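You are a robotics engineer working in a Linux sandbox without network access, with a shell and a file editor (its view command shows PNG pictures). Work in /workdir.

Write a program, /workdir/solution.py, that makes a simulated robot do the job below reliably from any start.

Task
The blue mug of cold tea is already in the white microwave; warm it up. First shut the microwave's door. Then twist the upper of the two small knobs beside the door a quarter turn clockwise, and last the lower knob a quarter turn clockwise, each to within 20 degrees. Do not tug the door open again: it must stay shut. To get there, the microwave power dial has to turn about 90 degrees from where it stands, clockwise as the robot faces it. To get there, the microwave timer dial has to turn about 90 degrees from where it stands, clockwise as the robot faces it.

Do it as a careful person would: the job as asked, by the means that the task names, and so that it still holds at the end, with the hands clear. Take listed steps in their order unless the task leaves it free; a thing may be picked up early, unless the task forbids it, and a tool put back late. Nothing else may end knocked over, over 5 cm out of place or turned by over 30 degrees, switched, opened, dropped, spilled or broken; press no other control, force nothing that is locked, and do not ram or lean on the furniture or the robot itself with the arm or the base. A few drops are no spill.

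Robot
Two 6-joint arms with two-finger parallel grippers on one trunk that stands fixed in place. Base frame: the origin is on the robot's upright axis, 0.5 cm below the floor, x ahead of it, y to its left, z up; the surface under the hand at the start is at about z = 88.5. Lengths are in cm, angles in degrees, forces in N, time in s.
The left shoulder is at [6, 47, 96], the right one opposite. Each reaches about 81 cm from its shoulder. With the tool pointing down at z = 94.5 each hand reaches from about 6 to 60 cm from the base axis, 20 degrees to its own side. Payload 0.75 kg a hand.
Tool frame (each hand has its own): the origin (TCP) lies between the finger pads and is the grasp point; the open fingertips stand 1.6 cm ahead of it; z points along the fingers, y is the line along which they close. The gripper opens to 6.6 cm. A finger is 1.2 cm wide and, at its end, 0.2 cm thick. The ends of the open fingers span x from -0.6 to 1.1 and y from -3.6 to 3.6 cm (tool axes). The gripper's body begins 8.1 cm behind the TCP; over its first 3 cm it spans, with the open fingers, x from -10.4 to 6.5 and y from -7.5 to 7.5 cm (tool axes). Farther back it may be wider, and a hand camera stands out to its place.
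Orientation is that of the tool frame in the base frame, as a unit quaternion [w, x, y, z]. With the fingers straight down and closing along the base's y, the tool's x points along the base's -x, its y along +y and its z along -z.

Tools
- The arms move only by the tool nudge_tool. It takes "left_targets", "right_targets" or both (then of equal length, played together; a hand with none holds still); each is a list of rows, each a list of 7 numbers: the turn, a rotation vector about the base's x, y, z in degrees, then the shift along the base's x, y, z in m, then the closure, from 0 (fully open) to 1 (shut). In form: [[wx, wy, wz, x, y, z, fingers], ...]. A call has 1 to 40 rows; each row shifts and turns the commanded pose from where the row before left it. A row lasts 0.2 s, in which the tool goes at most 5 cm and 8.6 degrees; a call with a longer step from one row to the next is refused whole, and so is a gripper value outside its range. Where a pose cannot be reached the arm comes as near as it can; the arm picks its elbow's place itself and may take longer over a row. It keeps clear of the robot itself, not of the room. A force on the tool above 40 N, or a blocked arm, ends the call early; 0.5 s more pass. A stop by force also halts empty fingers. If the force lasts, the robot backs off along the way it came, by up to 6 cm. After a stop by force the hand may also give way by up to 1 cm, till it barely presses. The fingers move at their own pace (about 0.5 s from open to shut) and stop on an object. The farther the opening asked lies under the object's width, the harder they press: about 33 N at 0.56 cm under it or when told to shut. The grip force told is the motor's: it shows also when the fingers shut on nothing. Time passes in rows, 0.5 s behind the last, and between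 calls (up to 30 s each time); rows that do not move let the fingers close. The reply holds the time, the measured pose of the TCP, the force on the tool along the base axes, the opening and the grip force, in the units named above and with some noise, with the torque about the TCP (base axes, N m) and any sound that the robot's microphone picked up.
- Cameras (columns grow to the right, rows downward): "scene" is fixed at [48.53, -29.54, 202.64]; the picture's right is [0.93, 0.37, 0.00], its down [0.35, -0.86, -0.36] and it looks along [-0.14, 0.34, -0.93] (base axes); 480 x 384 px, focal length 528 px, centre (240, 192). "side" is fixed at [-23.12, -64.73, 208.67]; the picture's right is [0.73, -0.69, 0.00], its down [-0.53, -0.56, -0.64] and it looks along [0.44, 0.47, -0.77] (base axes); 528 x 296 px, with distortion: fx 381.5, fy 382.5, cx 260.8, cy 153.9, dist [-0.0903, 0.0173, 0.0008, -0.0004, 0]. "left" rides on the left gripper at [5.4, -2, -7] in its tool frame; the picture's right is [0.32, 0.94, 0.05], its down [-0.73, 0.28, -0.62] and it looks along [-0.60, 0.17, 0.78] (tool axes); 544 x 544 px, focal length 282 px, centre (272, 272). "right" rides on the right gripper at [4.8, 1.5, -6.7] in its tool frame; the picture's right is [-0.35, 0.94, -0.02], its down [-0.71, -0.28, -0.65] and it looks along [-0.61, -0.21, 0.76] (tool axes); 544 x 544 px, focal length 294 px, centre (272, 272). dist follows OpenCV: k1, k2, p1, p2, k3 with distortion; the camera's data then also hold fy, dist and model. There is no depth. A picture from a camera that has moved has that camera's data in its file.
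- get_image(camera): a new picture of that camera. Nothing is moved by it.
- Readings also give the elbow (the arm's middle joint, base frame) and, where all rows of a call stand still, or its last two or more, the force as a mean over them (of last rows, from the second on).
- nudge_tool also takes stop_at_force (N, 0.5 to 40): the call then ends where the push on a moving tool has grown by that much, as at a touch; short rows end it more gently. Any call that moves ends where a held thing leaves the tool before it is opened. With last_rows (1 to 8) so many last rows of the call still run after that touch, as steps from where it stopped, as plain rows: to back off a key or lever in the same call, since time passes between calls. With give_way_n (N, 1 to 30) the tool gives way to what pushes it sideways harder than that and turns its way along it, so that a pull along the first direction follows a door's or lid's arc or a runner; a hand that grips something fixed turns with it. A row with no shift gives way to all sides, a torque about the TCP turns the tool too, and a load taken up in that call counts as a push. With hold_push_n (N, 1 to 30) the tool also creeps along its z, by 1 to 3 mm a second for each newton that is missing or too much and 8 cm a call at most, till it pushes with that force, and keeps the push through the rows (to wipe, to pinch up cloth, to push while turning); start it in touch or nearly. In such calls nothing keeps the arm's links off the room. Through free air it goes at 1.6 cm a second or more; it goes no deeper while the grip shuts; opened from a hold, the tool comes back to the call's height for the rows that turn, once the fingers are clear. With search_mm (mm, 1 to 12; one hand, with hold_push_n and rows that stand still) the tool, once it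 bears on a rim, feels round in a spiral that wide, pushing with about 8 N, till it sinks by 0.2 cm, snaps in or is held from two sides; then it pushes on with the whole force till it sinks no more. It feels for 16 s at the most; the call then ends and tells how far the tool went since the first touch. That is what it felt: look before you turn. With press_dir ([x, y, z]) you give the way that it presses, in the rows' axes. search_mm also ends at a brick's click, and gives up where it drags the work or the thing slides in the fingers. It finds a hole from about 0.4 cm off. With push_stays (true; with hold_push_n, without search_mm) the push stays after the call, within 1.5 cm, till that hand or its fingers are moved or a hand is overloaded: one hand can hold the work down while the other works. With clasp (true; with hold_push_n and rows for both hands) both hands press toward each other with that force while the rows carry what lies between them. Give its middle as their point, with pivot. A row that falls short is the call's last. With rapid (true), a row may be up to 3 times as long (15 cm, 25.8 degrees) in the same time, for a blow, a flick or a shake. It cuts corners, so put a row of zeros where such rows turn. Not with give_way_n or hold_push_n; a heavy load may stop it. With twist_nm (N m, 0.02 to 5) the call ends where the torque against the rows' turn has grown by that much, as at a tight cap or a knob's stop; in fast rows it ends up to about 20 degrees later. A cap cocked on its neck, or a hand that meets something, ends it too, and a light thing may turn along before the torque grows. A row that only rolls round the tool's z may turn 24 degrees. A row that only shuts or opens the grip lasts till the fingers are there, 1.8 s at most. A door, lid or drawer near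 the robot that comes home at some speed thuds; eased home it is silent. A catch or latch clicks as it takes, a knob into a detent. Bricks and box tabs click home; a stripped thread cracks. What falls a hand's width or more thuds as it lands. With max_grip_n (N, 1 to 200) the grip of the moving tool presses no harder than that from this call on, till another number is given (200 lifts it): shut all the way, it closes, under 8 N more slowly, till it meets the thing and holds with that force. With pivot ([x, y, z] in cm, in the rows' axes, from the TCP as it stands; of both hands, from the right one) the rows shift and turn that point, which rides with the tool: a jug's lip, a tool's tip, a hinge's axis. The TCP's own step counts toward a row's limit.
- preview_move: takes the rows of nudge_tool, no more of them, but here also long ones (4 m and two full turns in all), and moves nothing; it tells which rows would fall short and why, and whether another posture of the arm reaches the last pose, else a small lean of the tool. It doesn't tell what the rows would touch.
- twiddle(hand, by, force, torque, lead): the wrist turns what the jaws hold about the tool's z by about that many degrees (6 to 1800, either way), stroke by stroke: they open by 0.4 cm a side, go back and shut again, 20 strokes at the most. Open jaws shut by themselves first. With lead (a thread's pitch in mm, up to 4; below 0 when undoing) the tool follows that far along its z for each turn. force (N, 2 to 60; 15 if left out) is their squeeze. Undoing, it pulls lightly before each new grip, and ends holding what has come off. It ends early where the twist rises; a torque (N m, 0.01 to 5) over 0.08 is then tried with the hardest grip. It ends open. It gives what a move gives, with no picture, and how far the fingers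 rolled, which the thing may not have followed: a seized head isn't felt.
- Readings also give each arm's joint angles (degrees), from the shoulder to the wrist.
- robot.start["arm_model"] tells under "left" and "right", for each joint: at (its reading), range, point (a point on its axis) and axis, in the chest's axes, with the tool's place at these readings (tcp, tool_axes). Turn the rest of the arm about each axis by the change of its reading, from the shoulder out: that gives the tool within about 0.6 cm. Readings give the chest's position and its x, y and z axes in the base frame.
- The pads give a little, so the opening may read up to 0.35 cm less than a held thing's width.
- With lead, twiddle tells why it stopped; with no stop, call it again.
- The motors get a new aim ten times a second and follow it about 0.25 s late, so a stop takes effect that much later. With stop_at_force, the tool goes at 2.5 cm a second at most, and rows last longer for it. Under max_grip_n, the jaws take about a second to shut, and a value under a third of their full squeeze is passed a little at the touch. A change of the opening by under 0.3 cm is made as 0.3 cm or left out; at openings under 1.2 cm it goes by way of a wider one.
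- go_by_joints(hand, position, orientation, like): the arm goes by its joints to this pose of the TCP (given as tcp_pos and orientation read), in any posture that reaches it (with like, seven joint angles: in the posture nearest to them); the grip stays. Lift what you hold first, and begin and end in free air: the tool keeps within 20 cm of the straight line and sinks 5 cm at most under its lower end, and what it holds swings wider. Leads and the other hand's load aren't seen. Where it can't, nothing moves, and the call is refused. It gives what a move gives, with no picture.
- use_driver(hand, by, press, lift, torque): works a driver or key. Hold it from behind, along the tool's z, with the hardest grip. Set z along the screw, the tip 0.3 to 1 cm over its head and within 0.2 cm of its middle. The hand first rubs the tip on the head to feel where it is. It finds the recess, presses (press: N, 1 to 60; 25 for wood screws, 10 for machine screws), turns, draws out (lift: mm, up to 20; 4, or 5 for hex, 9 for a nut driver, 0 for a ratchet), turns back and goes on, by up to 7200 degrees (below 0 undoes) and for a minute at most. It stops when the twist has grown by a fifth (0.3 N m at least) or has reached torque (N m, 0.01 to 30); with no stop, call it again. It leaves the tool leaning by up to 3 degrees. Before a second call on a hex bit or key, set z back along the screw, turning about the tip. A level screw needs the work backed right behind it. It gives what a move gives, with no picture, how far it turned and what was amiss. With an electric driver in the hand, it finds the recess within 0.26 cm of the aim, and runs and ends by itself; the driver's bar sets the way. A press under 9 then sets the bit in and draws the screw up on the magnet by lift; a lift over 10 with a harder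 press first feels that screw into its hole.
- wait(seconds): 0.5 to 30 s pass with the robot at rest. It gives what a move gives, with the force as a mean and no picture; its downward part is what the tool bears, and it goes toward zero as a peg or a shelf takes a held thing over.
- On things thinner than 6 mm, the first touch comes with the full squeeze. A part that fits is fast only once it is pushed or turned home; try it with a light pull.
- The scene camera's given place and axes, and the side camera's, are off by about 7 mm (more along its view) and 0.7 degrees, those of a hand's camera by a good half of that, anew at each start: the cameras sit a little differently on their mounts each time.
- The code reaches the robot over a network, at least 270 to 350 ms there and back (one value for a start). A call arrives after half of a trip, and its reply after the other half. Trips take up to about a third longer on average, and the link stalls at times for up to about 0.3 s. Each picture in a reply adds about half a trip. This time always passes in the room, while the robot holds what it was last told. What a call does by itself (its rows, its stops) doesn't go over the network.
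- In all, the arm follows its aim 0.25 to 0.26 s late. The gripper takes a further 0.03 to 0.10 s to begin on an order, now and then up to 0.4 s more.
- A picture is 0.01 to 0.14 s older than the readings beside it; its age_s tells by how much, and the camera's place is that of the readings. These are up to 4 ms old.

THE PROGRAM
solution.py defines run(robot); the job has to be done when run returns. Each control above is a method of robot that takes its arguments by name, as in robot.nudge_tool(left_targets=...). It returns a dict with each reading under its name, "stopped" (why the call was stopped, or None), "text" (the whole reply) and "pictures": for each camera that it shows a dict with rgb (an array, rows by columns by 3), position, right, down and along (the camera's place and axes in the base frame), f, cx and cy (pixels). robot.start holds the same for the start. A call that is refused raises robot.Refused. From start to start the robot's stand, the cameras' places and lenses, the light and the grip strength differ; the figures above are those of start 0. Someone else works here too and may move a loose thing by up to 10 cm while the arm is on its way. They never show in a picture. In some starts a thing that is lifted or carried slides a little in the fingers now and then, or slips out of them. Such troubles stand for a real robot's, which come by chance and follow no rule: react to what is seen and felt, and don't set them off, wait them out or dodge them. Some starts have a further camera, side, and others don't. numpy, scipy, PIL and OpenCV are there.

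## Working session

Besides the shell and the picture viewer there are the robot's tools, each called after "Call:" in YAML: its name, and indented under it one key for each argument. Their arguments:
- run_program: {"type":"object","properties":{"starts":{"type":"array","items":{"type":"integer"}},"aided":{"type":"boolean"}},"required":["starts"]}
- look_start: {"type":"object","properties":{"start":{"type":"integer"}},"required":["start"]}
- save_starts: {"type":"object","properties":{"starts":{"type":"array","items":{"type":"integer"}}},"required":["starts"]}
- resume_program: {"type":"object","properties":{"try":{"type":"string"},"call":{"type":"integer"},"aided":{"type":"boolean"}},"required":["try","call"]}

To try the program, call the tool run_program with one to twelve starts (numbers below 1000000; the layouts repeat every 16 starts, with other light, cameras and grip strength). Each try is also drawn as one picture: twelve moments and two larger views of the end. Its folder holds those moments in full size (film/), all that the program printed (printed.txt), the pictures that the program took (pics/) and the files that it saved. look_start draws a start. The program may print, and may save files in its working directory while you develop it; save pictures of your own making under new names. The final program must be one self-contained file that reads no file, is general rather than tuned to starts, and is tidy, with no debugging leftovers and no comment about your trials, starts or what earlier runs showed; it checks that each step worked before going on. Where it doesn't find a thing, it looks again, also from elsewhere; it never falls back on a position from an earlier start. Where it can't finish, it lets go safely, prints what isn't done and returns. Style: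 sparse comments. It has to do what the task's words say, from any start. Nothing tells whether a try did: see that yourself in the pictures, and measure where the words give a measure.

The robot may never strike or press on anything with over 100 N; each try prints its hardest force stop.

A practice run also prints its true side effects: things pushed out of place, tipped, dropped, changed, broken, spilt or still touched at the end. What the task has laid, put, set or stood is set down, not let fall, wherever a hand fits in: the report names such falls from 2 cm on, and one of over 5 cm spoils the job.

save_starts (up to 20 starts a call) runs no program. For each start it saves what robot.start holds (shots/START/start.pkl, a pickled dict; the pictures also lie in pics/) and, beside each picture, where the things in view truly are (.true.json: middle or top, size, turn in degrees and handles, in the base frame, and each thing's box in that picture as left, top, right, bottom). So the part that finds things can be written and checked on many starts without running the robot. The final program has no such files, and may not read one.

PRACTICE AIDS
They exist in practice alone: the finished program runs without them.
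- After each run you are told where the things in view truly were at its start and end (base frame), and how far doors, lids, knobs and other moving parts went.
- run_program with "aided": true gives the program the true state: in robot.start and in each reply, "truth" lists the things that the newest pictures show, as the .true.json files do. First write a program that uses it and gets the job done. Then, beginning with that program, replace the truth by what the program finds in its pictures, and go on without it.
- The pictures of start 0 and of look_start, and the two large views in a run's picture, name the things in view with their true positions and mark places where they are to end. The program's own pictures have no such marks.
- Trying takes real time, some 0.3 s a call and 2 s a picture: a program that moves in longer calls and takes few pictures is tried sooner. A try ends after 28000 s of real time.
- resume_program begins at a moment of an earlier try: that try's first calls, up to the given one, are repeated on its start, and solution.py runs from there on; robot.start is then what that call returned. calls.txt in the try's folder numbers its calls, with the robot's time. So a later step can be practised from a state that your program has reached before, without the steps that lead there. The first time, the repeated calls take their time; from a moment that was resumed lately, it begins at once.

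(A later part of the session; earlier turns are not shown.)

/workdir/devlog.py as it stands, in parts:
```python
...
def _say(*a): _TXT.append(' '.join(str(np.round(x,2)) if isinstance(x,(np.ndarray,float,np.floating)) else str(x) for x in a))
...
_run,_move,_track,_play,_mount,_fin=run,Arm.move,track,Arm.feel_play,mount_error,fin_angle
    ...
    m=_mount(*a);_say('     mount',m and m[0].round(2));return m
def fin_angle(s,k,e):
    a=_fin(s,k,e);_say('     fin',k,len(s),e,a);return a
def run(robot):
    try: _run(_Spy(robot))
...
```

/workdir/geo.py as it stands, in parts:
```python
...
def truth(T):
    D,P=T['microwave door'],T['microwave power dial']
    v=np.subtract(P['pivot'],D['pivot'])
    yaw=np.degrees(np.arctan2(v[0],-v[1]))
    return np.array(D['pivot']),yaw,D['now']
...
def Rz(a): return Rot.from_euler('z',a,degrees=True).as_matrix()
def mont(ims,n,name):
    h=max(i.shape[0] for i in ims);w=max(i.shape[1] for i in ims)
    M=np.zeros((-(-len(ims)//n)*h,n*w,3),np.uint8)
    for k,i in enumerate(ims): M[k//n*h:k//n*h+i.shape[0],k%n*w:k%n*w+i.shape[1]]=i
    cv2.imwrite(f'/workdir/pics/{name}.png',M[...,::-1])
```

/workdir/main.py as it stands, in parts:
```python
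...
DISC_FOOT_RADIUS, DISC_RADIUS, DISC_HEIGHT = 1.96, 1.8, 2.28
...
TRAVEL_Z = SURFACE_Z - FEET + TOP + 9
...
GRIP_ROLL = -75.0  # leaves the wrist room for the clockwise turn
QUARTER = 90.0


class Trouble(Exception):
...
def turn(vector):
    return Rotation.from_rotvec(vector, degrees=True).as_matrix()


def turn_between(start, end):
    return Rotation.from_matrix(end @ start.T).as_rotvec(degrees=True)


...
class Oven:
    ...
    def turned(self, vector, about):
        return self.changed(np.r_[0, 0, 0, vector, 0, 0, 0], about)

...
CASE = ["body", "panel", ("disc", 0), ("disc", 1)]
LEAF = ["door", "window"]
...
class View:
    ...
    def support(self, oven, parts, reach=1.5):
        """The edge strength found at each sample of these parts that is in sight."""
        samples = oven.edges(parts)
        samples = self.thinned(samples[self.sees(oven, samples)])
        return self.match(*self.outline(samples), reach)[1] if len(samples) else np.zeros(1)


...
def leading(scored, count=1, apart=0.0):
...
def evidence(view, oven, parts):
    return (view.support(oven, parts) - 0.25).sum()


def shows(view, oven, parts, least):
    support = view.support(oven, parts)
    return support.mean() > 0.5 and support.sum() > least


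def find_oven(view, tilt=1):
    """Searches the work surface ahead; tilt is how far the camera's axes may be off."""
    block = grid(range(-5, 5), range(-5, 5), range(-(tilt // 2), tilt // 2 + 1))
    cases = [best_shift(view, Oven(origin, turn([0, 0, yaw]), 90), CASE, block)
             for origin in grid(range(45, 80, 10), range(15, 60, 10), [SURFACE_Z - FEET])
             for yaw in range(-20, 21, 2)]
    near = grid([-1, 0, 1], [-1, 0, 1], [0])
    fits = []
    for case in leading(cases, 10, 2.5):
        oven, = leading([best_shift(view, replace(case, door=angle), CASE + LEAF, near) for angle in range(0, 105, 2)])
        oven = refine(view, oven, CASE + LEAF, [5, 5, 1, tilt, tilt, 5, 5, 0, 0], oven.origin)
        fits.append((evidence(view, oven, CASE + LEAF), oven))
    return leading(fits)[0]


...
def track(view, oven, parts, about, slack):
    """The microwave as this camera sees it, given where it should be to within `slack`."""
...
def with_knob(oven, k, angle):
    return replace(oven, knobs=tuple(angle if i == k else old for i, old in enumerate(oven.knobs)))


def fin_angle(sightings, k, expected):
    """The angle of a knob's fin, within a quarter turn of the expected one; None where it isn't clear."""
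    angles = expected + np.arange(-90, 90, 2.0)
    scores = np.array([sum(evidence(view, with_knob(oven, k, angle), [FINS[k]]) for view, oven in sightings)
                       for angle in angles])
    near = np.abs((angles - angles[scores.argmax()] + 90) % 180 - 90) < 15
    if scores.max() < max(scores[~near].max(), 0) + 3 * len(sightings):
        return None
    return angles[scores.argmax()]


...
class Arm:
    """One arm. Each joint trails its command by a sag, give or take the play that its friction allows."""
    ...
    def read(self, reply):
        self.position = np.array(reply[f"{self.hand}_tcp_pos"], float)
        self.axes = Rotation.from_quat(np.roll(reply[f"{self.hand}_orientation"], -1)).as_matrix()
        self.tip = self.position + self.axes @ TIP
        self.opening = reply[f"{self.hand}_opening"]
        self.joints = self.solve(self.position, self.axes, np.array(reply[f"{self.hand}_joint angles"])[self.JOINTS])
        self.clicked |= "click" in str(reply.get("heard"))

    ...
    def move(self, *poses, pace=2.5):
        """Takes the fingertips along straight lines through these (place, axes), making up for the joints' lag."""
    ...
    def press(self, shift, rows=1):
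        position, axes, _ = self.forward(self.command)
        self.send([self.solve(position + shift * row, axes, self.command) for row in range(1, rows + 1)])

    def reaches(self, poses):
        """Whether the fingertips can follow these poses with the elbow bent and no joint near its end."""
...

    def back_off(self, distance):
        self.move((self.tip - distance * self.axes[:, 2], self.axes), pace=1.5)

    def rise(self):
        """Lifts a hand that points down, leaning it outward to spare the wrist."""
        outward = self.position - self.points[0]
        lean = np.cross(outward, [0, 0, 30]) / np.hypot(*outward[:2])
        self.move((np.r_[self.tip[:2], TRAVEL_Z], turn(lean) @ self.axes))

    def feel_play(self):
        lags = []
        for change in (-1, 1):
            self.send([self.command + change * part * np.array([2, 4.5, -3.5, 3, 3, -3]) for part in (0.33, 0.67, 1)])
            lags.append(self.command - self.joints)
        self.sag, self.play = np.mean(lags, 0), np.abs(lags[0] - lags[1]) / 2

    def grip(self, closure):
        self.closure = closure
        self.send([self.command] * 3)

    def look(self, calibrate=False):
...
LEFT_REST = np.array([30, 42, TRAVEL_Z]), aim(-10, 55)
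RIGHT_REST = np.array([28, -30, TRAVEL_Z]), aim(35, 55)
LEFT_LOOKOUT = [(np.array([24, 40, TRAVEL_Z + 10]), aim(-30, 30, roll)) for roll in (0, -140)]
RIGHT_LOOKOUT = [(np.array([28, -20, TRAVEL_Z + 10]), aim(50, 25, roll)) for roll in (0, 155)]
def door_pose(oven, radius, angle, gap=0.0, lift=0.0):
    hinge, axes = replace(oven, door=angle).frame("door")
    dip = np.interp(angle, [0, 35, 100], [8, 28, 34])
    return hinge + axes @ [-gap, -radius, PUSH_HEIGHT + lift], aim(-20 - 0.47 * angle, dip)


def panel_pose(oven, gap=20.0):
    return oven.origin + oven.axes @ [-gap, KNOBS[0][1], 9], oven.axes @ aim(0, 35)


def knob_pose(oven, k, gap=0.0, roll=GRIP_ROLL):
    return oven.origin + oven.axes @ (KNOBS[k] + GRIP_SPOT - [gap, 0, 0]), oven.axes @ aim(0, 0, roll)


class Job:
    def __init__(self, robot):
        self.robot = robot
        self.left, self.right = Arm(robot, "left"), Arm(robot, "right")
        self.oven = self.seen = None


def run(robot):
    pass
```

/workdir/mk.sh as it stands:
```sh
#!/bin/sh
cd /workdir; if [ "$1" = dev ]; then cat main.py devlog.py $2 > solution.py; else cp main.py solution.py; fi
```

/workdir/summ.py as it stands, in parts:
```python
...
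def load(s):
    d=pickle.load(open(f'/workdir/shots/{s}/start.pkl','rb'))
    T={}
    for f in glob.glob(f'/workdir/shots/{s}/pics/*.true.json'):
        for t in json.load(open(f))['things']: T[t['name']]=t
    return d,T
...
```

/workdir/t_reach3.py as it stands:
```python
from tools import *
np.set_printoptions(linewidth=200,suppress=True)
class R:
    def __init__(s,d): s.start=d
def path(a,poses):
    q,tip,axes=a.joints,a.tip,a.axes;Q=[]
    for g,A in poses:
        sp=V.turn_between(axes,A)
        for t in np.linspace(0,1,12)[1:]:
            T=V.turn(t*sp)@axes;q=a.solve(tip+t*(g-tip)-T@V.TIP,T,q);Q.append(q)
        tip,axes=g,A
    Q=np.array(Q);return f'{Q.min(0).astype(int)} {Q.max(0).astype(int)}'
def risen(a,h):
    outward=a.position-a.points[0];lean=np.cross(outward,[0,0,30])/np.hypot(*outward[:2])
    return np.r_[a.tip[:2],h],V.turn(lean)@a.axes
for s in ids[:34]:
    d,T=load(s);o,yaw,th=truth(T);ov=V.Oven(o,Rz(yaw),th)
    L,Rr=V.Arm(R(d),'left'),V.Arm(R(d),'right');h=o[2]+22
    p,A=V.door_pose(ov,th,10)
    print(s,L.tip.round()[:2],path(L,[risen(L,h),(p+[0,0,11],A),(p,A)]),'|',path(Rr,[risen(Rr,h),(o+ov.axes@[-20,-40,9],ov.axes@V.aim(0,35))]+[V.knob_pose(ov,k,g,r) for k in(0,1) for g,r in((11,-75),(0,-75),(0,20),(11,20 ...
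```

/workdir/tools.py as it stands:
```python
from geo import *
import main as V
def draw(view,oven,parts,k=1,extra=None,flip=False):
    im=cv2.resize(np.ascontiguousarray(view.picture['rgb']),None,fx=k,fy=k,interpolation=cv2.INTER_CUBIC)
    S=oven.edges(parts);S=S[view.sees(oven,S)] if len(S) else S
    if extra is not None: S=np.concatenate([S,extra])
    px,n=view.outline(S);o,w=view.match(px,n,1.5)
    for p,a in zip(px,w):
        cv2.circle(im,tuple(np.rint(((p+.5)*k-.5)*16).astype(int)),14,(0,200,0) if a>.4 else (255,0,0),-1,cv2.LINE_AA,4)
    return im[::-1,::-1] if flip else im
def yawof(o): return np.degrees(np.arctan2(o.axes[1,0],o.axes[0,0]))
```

Call:
run_program:
  starts: [24,1000,2024,2006,2007,2012]
  aided: true

```text
start 24: the program ran to its end; ended at 34 s after 8 calls; force stops 0; side effects: none; picture: runs/010_start24/film.png
truly, at the start (base frame, cm): microwave door middle [44.2, 32.1, 103.2], turned to 96.7 degrees (shut 0.0, open 100.0); microwave power dial middle [56.6, -9.8, 108.5], turned to 0.0 degrees (shut 0.0, open 180.0); microwave timer dial middle [56.6, -9.8, 98.8], turned to -0.0 degrees (shut 0.0, open 300.0); muslin tea bundle middle [33.8, -41.6, 89.1]; muslin tea bundle middle [33.2, -48.6, 89.1]
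truly, at the end (base frame, cm): microwave door middle [44.2, 32.1, 103.2], turned to 96.7 degrees (shut 0.0, open 100.0); microwave power dial middle [56.6, -9.8, 108.5], turned to 0.0 degrees (shut 0.0, open 180.0); microwave timer dial middle [56.6, -9.8, 98.8], turned to -0.0 degrees (shut 0.0, open 300.0)
truly, parts that move: microwave door turns from 0 (shut) to 100 (open) degrees: 96.7 at the start, 96.7 to 96.7 on the way, 96.7 at the end; microwave power dial turns from 0 (shut) to 180 (open) degrees: 0 at the start, 0 to 0 on the way, 0 at the end; microwave timer dial turns from 0 (shut) to 300 (open) degrees: -0 at the start, -0 to -0 on the way, -0 at the end

start 1000: the program ran to its end; ended at 33 s after 8 calls; force stops 0; side effects: none; picture: runs/010_start1000/film.png
truly, at the start (base frame, cm): microwave door middle [44.2, 32.1, 103.2], turned to 96.7 degrees (shut 0.0, open 100.0); microwave power dial middle [56.6, -9.8, 108.5], turned to 0.0 degrees (shut 0.0, open 180.0); microwave timer dial middle [56.6, -9.8, 98.8], turned to -0.0 degrees (shut 0.0, open 300.0); muslin tea bundle middle [33.8, -41.6, 89.1]
truly, at the end (base frame, cm): microwave door middle [44.2, 32.1, 103.2], turned to 96.7 degrees (shut 0.0, open 100.0); microwave power dial middle [56.6, -9.8, 108.5], turned to 0.0 degrees (shut 0.0, open 180.0); microwave timer dial middle [56.6, -9.8, 98.8], turned to -0.0 degrees (shut 0.0, open 300.0)
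truly, parts that move: microwave door turns from 0 (shut) to 100 (open) degrees: 96.7 at the start, 96.7 to 96.7 on the way, 96.7 at the end; microwave power dial turns from 0 (shut) to 180 (open) degrees: 0 at the start, 0 to 0 on the way, 0 at the end; microwave timer dial turns from 0 (shut) to 300 (open) degrees: -0 at the start, -0 to -0 on the way, -0 at the end

start 2024: the program ran to its end; ended at 33 s after 8 calls; force stops 0; side effects: none; picture: runs/010_start2024/film.png
truly, at the start (base frame, cm): microwave door middle [44.2, 32.1, 103.2], turned to 96.7 degrees (shut 0.0, open 100.0); microwave power dial middle [56.6, -9.8, 108.5], turned to 0.0 degrees (shut 0.0, open 180.0); microwave timer dial middle [56.6, -9.8, 98.8], turned to -0.0 degrees (shut 0.0, open 300.0); muslin tea bundle middle [33.8, -41.7, 89.1]
truly, at the end (base frame, cm): microwave door middle [44.2, 32.1, 103.2], turned to 96.7 degrees (shut 0.0, open 100.0); microwave power dial middle [56.6, -9.8, 108.5], turned to 0.0 degrees (shut 0.0, open 180.0); microwave timer dial middle [56.6, -9.8, 98.8], turned to -0.0 degrees (shut 0.0, open 300.0)
truly, parts that move: microwave door turns from 0 (shut) to 100 (open) degrees: 96.7 at the start, 96.7 to 96.7 on the way, 96.7 at the end; microwave power dial turns from 0 (shut) to 180 (open) degrees: 0 at the start, 0 to 0 on the way, 0 at the end; microwave timer dial turns from 0 (shut) to 300 (open) degrees: -0 at the start, -0 to -0 on the way, -0 at the end

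start 2006: the program ran to its end; ended at 33 s after 8 calls; force stops 0; side effects: none; picture: runs/010_start2006/film.png
truly, at the start (base frame, cm): microwave door middle [37.7, 18.9, 103.9], turned to 67.2 degrees (shut 0.0, open 100.0); microwave power dial middle [55.2, -11.5, 109.3], turned to 0.0 degrees (shut 0.0, open 180.0); microwave timer dial middle [55.2, -11.5, 99.6], turned to -0.0 degrees (shut 0.0, open 300.0); aroma diffuser power switch middle [56.2, 44.9, 93.4], turned to -28.0 degrees (shut -28.0, open 28.0); aroma diffuser lid middle [65.8, 51.5, 105.5], turned to -0.0 degrees (shut 0.0, open 98.0); aroma diffuser middle [66.0, 51.5, 96.8], turned -83.0 degrees
truly, at the end (base frame, cm): microwave door middle [37.7, 18.9, 103.9], turned to 67.2 degrees (shut 0.0, open 100.0); microwave power dial middle [55.2, -11.5, 109.3], turned to 0.0 degrees (shut 0.0, open 180.0); microwave timer dial middle [55.2, -11.5, 99.6], turned to -0.0 degrees (shut 0.0, open 300.0)
truly, parts that move: microwave door turns from 0 (shut) to 100 (open) degrees: 67.2 at the start, 67.2 to 67.2 on the way, 67.2 at the end; microwave power dial turns from 0 (shut) to 180 (open) degrees: 0 at the start, 0 to 0 on the way, 0 at the end; microwave timer dial turns from 0 (shut) to 300 (open) degrees: -0 at the start, -0 to -0 on the way, -0 at the end; aroma diffuser power switch turns from -28 (shut) to 28 (open) degrees: -28 at the start, -28 to -28 on the way, -28 at the end; aroma diffuser lid turns from 0 (shut) to 98 (open) degrees: -0 at the start, -0 to -0 on the way, -0 at the end

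start 2007: the program ran to its end; ended at 34 s after 9 calls; force stops 0; side effects: none; picture: runs/010_start2007/film.png
truly, at the start (base frame, cm): microwave door middle [40.0, 33.8, 103.3], turned to 73.3 degrees (shut 0.0, open 100.0); microwave power dial middle [56.4, 0.7, 108.6], turned to 0.0 degrees (shut 0.0, open 180.0); microwave timer dial middle [56.4, 0.7, 98.9], turned to -0.0 degrees (shut 0.0, open 300.0); tea mug middle [41.2, -52.7, 92.7], turned 128.0 degrees; muslin tea bundle middle [38.4, -40.9, 89.2]; muslin tea bundle middle [38.1, -33.9, 89.2]; herb brewer nozzle needle middle [61.4, -49.8, 103.0], slid to -0.0 (shut 0.0, open 0.3); herb brewer brew key middle [67.3, -55.5, 104.0], slid to -0.0 (shut 0.0, open 0.3); bar jug middle [46.2, -81.3, 95.2], turned -83.0 degrees
truly, at the end (base frame, cm): microwave door middle [40.0, 33.8, 103.3], turned to 73.3 degrees (shut 0.0, open 100.0); microwave power dial middle [56.4, 0.7, 108.6], turned to 0.0 degrees (shut 0.0, open 180.0); microwave timer dial middle [56.4, 0.7, 98.9], turned to -0.0 degrees (shut 0.0, open 300.0)
truly, parts that move: microwave door turns from 0 (shut) to 100 (open) degrees: 73.3 at the start, 73.3 to 73.3 on the way, 73.3 at the end; microwave power dial turns from 0 (shut) to 180 (open) degrees: 0 at the start, 0 to 0 on the way, 0 at the end; microwave timer dial turns from 0 (shut) to 300 (open) degrees: -0 at the start, -0 to -0 on the way, -0 at the end; herb brewer nozzle needle slides from 0 (shut) to 3 (open) mm: -0 at the start, -0 to -0 on the way, -0 at the end; herb brewer brew key slides from 0 (shut) to 3 (open) mm: -0 at the start, -0 to -0 on the way, -0 at the end

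start 2012: the program ran to its end; ended at 34 s after 8 calls; force stops 0; side effects: none; picture: runs/010_start2012/film.png
truly, at the start (base frame, cm): microwave door middle [48.1, 18.1, 102.6], turned to 50.0 degrees (shut 0.0, open 100.0); microwave power dial middle [56.9, -10.7, 108.0], turned to 0.0 degrees (shut 0.0, open 180.0); microwave timer dial middle [56.9, -10.7, 98.2], turned to -0.0 degrees (shut 0.0, open 300.0); muslin tea bundle middle [34.3, -42.7, 88.6]
truly, at the end (base frame, cm): microwave door middle [48.1, 18.1, 102.6], turned to 50.0 degrees (shut 0.0, open 100.0); microwave power dial middle [56.9, -10.7, 108.0], turned to 0.0 degrees (shut 0.0, open 180.0); microwave timer dial middle [56.9, -10.7, 98.2], turned to -0.0 degrees (shut 0.0, open 300.0)
truly, parts that move: microwave door turns from 0 (shut) to 100 (open) degrees: 50 at the start, 50 to 50 on the way, 50 at the end; microwave power dial turns from 0 (shut) to 180 (open) degrees: 0 at the start, 0 to 0 on the way, 0 at the end; microwave timer dial turns from 0 (shut) to 300 (open) degrees: -0 at the start, -0 to -0 on the way, -0 at the end
```

```bash
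cd /workdir; cat > t_look.py <<'E'
from tools import *
import time
ims=[]
for f in sorted(glob.glob('runs/010_*/log.pkl')):
    s=int(f.split('start')[1].split('/')[0]);o,yaw,th=truth(load(s)[1])
    for pic,free in pickle.load(open(f,'rb'))[1]:
        v=V.View(pic);v.free=free;t=time.time();ov=V.find_oven(v,4)
        l=ov.turned(np.degrees(np.cross(ov.axes[:,2],[0,0,1])),v.eye)
        c,f_=v.support(ov,V.CASE),v.support(ov,V.LEAF)
        print(s,(ov.origin-o).round(1),(l.origin-o).round(1),V.turn_between(Rz(yaw),ov.axes).round(1),'d%.1f'%(ov.door-th),'%.2f/%d %.2f/%d'%(c.mean(),c.sum(),f_.mean(),f_.sum()),round(time.time()-t))
        ims.append(cv2.resize(draw(v,ov,V.CASE+V.LEAF,flip=True),(440,440),interpolation=cv2.INTER_AREA))
mont(ims,4,'a')
E
python3 t_look.py
```

```text
1000 [ 0.5 -1.2  1.9] [-0.2 -0.6  0.9] [-0.9 -1.1  0.1] d1.2 0.73/157 0.76/135 6
1000 [ 3.  -1.9  0.2] [ 2.4 -1.2  0.5] [-0.9 -0.8 -2.6] d-0.2 0.76/223 0.88/209 5
2006 [-0.3 -1.8  1.5] [-0.8 -0.8  0.7] [-1.5 -0.8 -1.8] d-0.3 0.73/179 0.92/202 5
2006 [1.8 0.  1.7] [ 2.  -0.8  0.7] [ 1.2  0.3 -2.2] d-0.1 0.79/240 0.86/224 5
2007 [-0.6 -3.   1.2] [-0.6 -1.3  1.1] [-2.4 -0.1 -1.5] d0.2 0.60/151 0.60/122 6
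2007 [-2.2  0.1 -1.7] [-0.6  0.4 -0.1] [-0.4  2.2  0.7] d-0.1 0.75/273 0.87/228 5
2012 [ 0.1  1.6 -0.5] [ 0.1  0.7 -0.3] [ 1.1 -0.   1.3] d-0.2 0.77/130 0.96/225 6
2012 [-5.6 -0.  -1.3] [-3.4 -1.  -0.8] [1.4 3.  1.5] d3.0 0.53/160 0.60/149 6
2024 [ 0.9 -0.4  2.7] [-0.7  0.1  0.8] [-0.6 -2.4  0.4] d0.8 0.79/130 0.79/149 5
2024 [ 2.6 -1.6  0.2] [ 1.8 -1.1  0.1] [-0.7 -1.1 -2.2] d0.1 0.81/268 0.91/217 5
24 [ 2.4 -1.7  1.9] [ 2.5 -1.4  1.8] [-0.3  0.1  0.2] d1.3 0.65/147 0.81/130 6
24 [ 2.4 -1.8 -1. ] [ 1.8 -0.9 -0.3] [-1.2 -0.7 -2.3] d-0.2 0.80/218 0.89/212 5
```

View /workdir/pics/a.png

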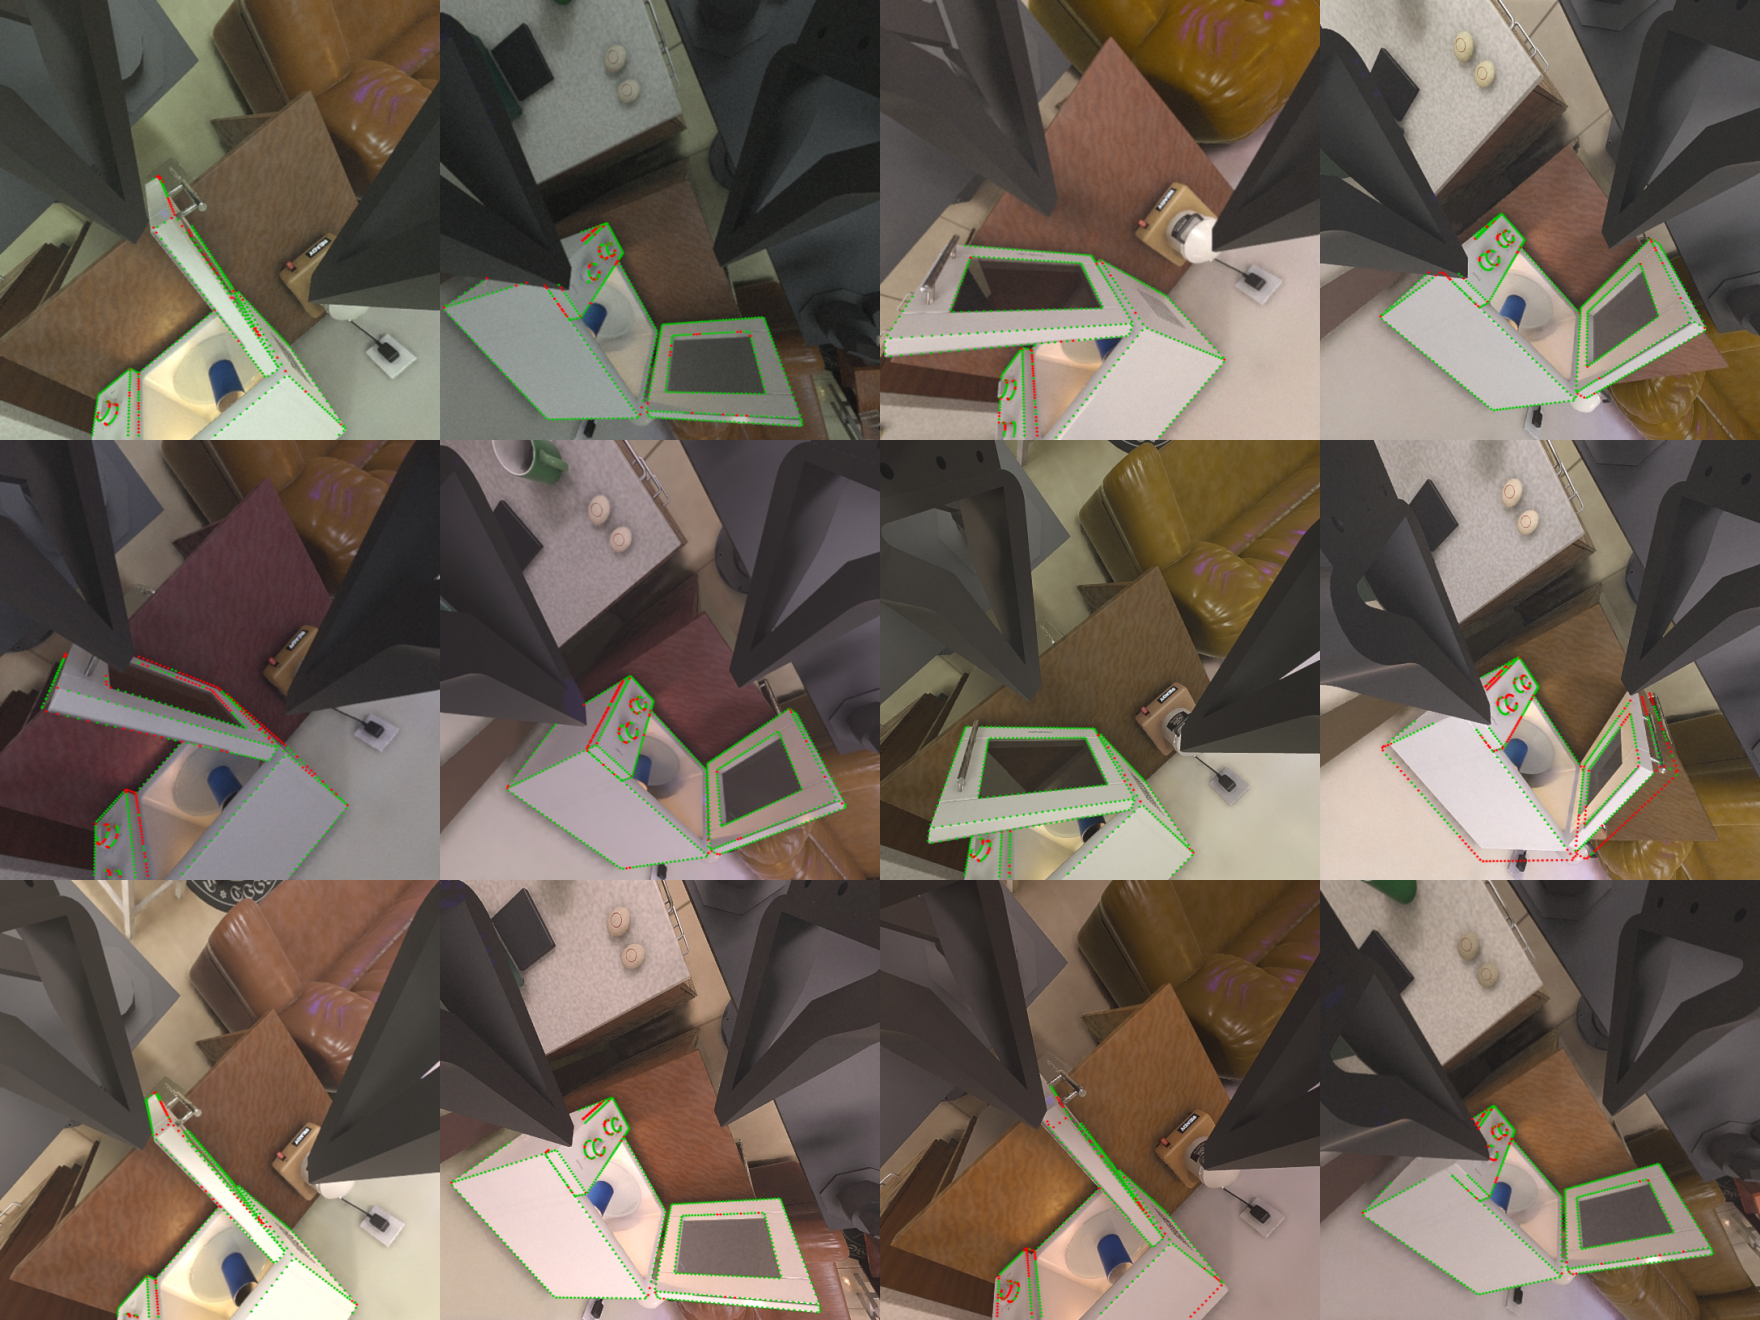

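```bash
cd /workdir && python3 - <<'E'
s=open('main.py').read()
s=s.replace('''        fits.append((evidence(view, oven, CASE + LEAF), oven))
    return leading(fits)[0]
''','''        fits.append((evidence(view, oven, CASE + LEAF), oven))
    return leading(fits)[0]
''')
a=s.index('def shows(');b=s.index('def find_oven')
s=s[:a]+'''def shows(view, oven, parts, least=0.58):
    support = view.support(oven, parts)
    return support.mean() > least and support.sum() > 25


'''+s[b:]
a=s.index('def fin_angle(');b=s.index('    scores = np.array([sum(')
s=s[:a]+'''def fin_angle(sightings, k):
    """The angle of a knob's fin, which looks the same every half turn; None where it isn't clear."""
    angles = np.arange(-44, 136, 2.0)
'''+s[b:]
s=s.replace('''QUARTER = 90.0
''','''QUARTER, TURN_TOLERANCE = 90.0, 11.0
AJAR = 1.3
''')
a=s.index('    def back_off(');b=s.index('    def feel_play(')
s=s[:a]+'''    def rise(self):
        """Takes the hand up clear of the work: straight back first or, if it points down, leaning outward."""
        if self.tip[2] > TRAVEL_Z - 3:
            return
        tip, axes = self.tip, self.axes
        if axes[2, 2] < -0.9:
            outward = self.position - self.points[0]
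            axes = turn(np.cross(outward, [0, 0, 30]) / np.hypot(*outward[:2])) @ axes
        else:
            tip = tip - 12 * axes[:, 2]
            self.move((tip, axes))
        self.move((np.r_[tip[:2], TRAVEL_Z], axes))

'''+s[b:]
a=s.index('class Job:')
s=s[:a]+'''class Job:
    def __init__(self, robot):
        self.robot = robot
        self.left, self.right = Arm(robot, "left"), Arm(robot, "right")
        self.seen = None
        self.first_angles, self.turned = {}, [0.0, 0.0]

    def outlooks(self):
        """Views of the work surface, each with how far its axes may be off."""
        for camera in ("scene", "side"):
            if camera in self.robot.start["pictures"]:
                yield View(self.robot.get_image(camera=camera)["pictures"][camera]), 1
        for arm, poses in ((self.left, LEFT_LOOKOUT), (self.right, RIGHT_LOOKOUT)):
            arm.rise()
            arm.grip(0.0)
            arm.move(*poses)
            view = arm.look()
            arm.move(poses[0])
            yield view, 4

    def survey(self):
        for view, tilt in self.outlooks():
            oven = find_oven(view, tilt)
            if shows(view, oven, CASE) and shows(view, oven, LEAF):
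                return oven.turned(np.degrees(np.cross(oven.axes[:, 2], [0, 0, 1])), view.eye)
        raise Trouble("the microwave and its door are not in sight")

    def stand_clear(self):
        self.seen = None
        self.right.grip(0.0)
        for arm, rest in ((self.right, RIGHT_REST), (self.left, LEFT_REST)):
            arm.rise()
            arm.move(rest)

    def shut_door(self):
        oven = self.survey()
        self.right.rise()
        self.left.rise()
        self.push_door(oven)
        self.left.rise()
        self.left.move(LEFT_REST)
        self.face_panel(oven)

    def push_door(self, oven):
        arm = self.left
        way = [(oven.door, 10, 11), *((angle,) for angle in np.linspace(oven.door, -5, 12))]
        radius = next((r for r in range(27, 15, -1) if arm.reaches(door_pose(oven, r, *spot) for spot in way)), None)
        if radius is None:
            raise Trouble("the door is out of reach")
        arm.closure = 1.0
        arm.move(door_pose(oven, radius, *way[0]))
        arm.feel_play()
        for gap, lift in ((10, 0), (14, 4), (12, -4)):
            arm.move(door_pose(oven, radius, oven.door, gap, lift))
            view = arm.look()
            seen = track(view, oven, CASE + LEAF, arm.tip, 5)
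            if shows(view, seen, LEAF):
                break
        else:
            raise Trouble("the hand's camera does not find the door")
        pose = partial(door_pose, seen.turned(turn_between(seen.axes, oven.axes), arm.tip), radius)
        if oven.door > 16:
            arm.move(pose(oven.door, 3))
            arm.move(*map(pose, np.linspace(oven.door, 16, 16)), pace=1.6)
        for step, rows in ((0.35, 1), (0.5, 12), (1.0, 6)):
            arm.move(pose(7), pace=0.7)
            arm.clicked = False
            with suppress(Trouble):  # the frame stops the hand
                for _ in range(round(6 / step / rows)):
                    arm.press(step * oven.axes[:, 0], rows)
                    if arm.clicked:
                        break
            if arm.clicked:
                break

    def watch(self, slack):
        view = self.right.look(calibrate=True)
        seen = track(view, self.seen, CASE + LEAF, self.right.tip, slack)
        if not shows(view, seen, CASE, 0.45):
            raise Trouble("the hand's camera does not find the knobs")
        self.seen = seen
        return view, seen

    def face_panel(self, oven):
        self.seen = replace(oven, door=0)
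        self.right.move(RIGHT_REST)
        self.check_door()
        self.right.move(knob_pose(self.seen, 0, 12))
        self.right.feel_play()

    def check_door(self):
        self.right.move(panel_pose(self.seen))
        if door_angle(*self.watch(5)) > AJAR:
            raise Trouble("the door is not latched")

    def reach_round(self, k):
        """Brings the open fingers round a knob by sight; returns what was seen on the way."""
        arm, sightings = self.right, []
        for gap, slack, tolerance in ((8, 2.5, 2.0), (3.5, 1.2, 0.5), (0, 1.2, 0.25)):
            for tries in range(4):
                arm.move(knob_pose(self.seen, k, gap), pace=slack)
                sightings.append(self.watch(slack))
                if np.linalg.norm(knob_pose(self.seen, k, gap)[0] - arm.tip) < tolerance + 0.1 * tries:
                    break
            else:
                raise Trouble("the fingers do not settle round the knob")
        return sightings

    def twist(self, k, angle):
        arm = self.right
        arm.grip(1.0)
        tip, axes = arm.tip, arm.axes
        if abs(arm.opening - 2 * DISC_FOOT_RADIUS) > 0.6:
            raise Trouble("the fingers missed the knob")
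        try:
            arm.move((tip, turn(angle * self.seen.axes[:, 0]) @ axes))
        finally:
            self.turned[k] += turn_between(axes, arm.axes) @ self.seen.axes[:, 0]
        arm.grip(0.0)

    def withdraw(self, k):
        arm, sightings = self.right, []
        for gap in (4, 9):
            arm.move((knob_pose(self.seen, k, gap)[0], arm.axes), pace=1.5)
            sightings.append(self.watch(1.5))
        return sightings

    def missing_turn(self, k, sightings):
        """What is left of the quarter turn: as seen where the fin is clear, else as felt."""
        angle = fin_angle(sightings, k)
        first = self.first_angles.setdefault(k, angle)
        if None not in (first, angle):
            self.turned[k] = (angle - first + 45) % 180 - 45
            self.seen = with_knob(self.seen, k, angle)
        return QUARTER - self.turned[k]

    def turn_knob(self, k):
        if self.seen is None:
            self.face_panel(self.survey())
        missing = self.missing_turn(k, self.reach_round(k))
        if abs(missing) < TURN_TOLERANCE:
            self.withdraw(k)
            return
        self.twist(k, missing)
        if abs(self.missing_turn(k, self.withdraw(k))) > TURN_TOLERANCE:
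            raise Trouble("the knob did not follow the fingers")

    def attempt(self, step):
        """Tries a step up to three times; returns what kept it from working, or None."""
        troubles = (Trouble, self.robot.Refused)
        for _ in range(3):
            try:
                step()
                return None
            except troubles as trouble:
                reason = str(trouble)
            try:
                self.stand_clear()
            except troubles:
                break
        return reason


def run(robot):
    job = Job(robot)
    steps = {"shutting the door": job.shut_door,
             "turning the upper knob": partial(job.turn_knob, 0),
             "turning the lower knob": partial(job.turn_knob, 1),
             "seeing that the door stayed shut": job.check_door}
    for index, step in enumerate(steps.values()):
        reason = job.attempt(step)
        if reason is not None:
            print(f"Not done: {', '.join(list(steps)[index:])} ({reason}).")
            return
    print("The door is shut and both knobs have had their quarter turn.")
'''
open('main.py','w').write(s)
d=open('devlog.py').read()
d=d.replace('''def fin_angle(s,k,e):
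    a=_fin(s,k,e);_say('     fin',k,len(s),e,a);return a
''','''def fin_angle(s,k):
    a=_fin(s,k);_say('     fin',k,len(s),a);return a
_da,_fo=door_angle,find_oven
def door_angle(v,o):
    a=_da(v,o);_say('     door',a);return a
def find_oven(v,t):
    o=_fo(v,t);_say('     found',o.origin,o.door,*['%.2f/%d'%(x.mean(),x.sum()) for x in(v.support(o,p) for p in(CASE,LEAF))]);return o
def _ti(s,*a):
    Exception.__init__(s,*a);_say('TROUBLE',str(a)[:200])
Trouble.__init__=_ti
''')
open('devlog.py','w').write(d)
E
./mk.sh dev; python3 - <<'E'
exec(open('t_reach3.py').read().split('for s in ids')[0])
for s in range(16):
    d,T=load(s);o,yaw,th=truth(T);ov=V.Oven(o,Rz(yaw),th)
    L,Rr=V.Arm(R(d),'left'),V.Arm(R(d),'right')
    def up(p,A): b=p-12*A[:,2];return[(p,A),(b,A),(np.r_[b[:2],125],A)]
    way=[(th,10,11),*((a,) for a in np.linspace(th,-5,12))]
    r=next((r for r in range(27,15,-1) if L.reaches(V.door_pose(ov,r,*x) for x in way)),None)
    def P(a,p):
        try: return path(a,p)
        except V.Trouble: return 'FAIL'
    print(s,r,P(L,[risen(L,125)]+[V.door_pose(ov,r,*x) for x in way]+up(*V.door_pose(ov,r,0))+[V.LEFT_REST]),P(Rr,[risen(Rr,125),V.RIGHT_REST,V.panel_pose(ov)]+up(*V.knob_pose(ov,0))+[V.RIGHT_REST]),P(L,[risen(L,125)]+up(*V.door_pose(ov,r,th,14,4))+[V.LEFT_REST]))
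E
```

```text
0 27 [-22 -32  48 -91  23 -69] [ 52  38 116  57 108  96] [   0  -31   68 -102   53    0] [ 64  34  91   0 108  74] [-52 -34  80  -2  89 -85] [ 13 -13 103  63 120   2]
1 27 [ -38  -32   49 -100   15  -90] [ 59  30 118  60 117 105] [   0  -31   50 -100   52    0] [ 65  46  90   0 108  70] [-56 -33  49  -1  83 -95] [ 59  12  97  66 130  59]
2 27 [ -30  -35   74 -102   16  -70] [ 48  23 123  58 108 107] [  0 -31  55 -99  55   0] [ 69  42  89   0 108  74] [-67 -37  80  -2  90 -91] [ 13 -20 113  64 128   2]
3 25 [ -1 -33  48 -90  24 -52] [ 53  38 114  46 114  96] [  39  -27   43 -109   47    3] [ 60  29 102   0 120  72] [-45 -37  80  -1  78 -76] [ 13 -17 112  63 114   2]
4 27 [ -5 -35  60 -94  22 -53] [ 53  32 119  48 113 100] [  39  -27   45 -101   58    3] [ 68  34  90   0 119  78] [-56 -39  80  -1  80 -80] [ 13 -18 116  65 118   2]
5 27 [-15 -32  47 -91  20 -62] [ 47  38 113  53 108  95] [   0  -31   57 -100   51    0] [ 63  41  89   0 108  70] [-51 -35  80  -1  85 -81] [ 13 -20 106  63 115   2]
6 27 [  0 -42  65 -90  30   0] [ 62  28 118   2 115  98] [  39  -27   53 -113   48    3] [ 67  21 112   0 118  74] [-127  -62   79   -1   53  -68] [ 50 -17 122 169 175   2]
7 27 [ -41  -43   48 -106   15  -70] [ 49  14 126  62 118 111] [  0 -31  48 -97  55   0] [ 72  45  89   0 108  71] [-81 -44  48  -1  77 -96] [ 49  10 116  65 139  49]
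8 27 [-31 -32  38 -93  23 -82] [ 59  32 120  59 122  99] [  39  -27   48 -101   60    3] [ 70  31  93   0 118  80] [-53 -33  38  -2  80 -91] [ 59  17  99  63 125  59]
9 27 [-41 -35  53 -95  20 -41] [ 51  36 111  27 112 100] [ 39 -27  45 -99  59   3] [ 67  37  88   0 119  78] [-41 -45  76  -2  52 -60] [ 13 -12 118  57 112   2]
10 27 [ -44  -32   63 -102   15  -64] [ 45  31 119  54 111 107] [  39  -27   44 -102   48    3] [ 63  46  87   0 119  70] [-59 -36  76  -1  89 -86] [ 13 -13 114  64 121   2]
11 27 [-43 -32  65 -99  18 -67] [ 49  29 121  56 112 105] [   0  -31   61 -101   53    0] [ 66  39  89   0 108  75] [-60 -36  76  -2  91 -89] [ 13 -12 112  64 124   2]
12 27 [  0 -34  56 -93  24  -2] [ 56  34 108   2 112 100] [  39  -27   55 -103   59    3] [ 69  30  96   0 115  81] [  0 -54  80  -2  39 -16] [ 38 -18 120  16 112   3]
13 27 [-18 -32  56 -92  21 -63] [ 52  33 116  55 108  97] [  0 -31  61 -98  58   0] [ 68  36  89   0 108  76] [-54 -35  80  -2  87 -82] [ 13 -20 107  63 118   2]
14 27 [ -44  -37   65 -100   16  -44] [ 46  29 114  29 112 105] [  39  -27   40 -102   50    3] [ 65  43  88   0 120  71] [-46 -48  76  -1  57 -67] [ 13 -12 121  64 112   2]
15 27 [-34 -32  58 -92  21 -81] [ 50  32 117  60 109  97] [   0  -31   63 -101   52    0] [ 65  37  90   0 108  72] [-56 -33  66  -2  91 -91] [ 13   1  94  64 127   2]
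```

```bash
cd /workdir && python3 - <<'E'
s=open('main.py').read()
s=s.replace("tip = tip - 12 * axes[:, 2]","tip = tip - 6 * axes[:, 2]").replace("((10, 0), (14, 4), (12, -4))","((10, 0), (11, -5), (8, 3))")
s=s.replace('''        self.right.move(RIGHT_REST)
        self.check_door()''','''        self.check_door()''')
open('main.py','w').write(s)
E
./mk.sh dev
```

```text
(no output)
```

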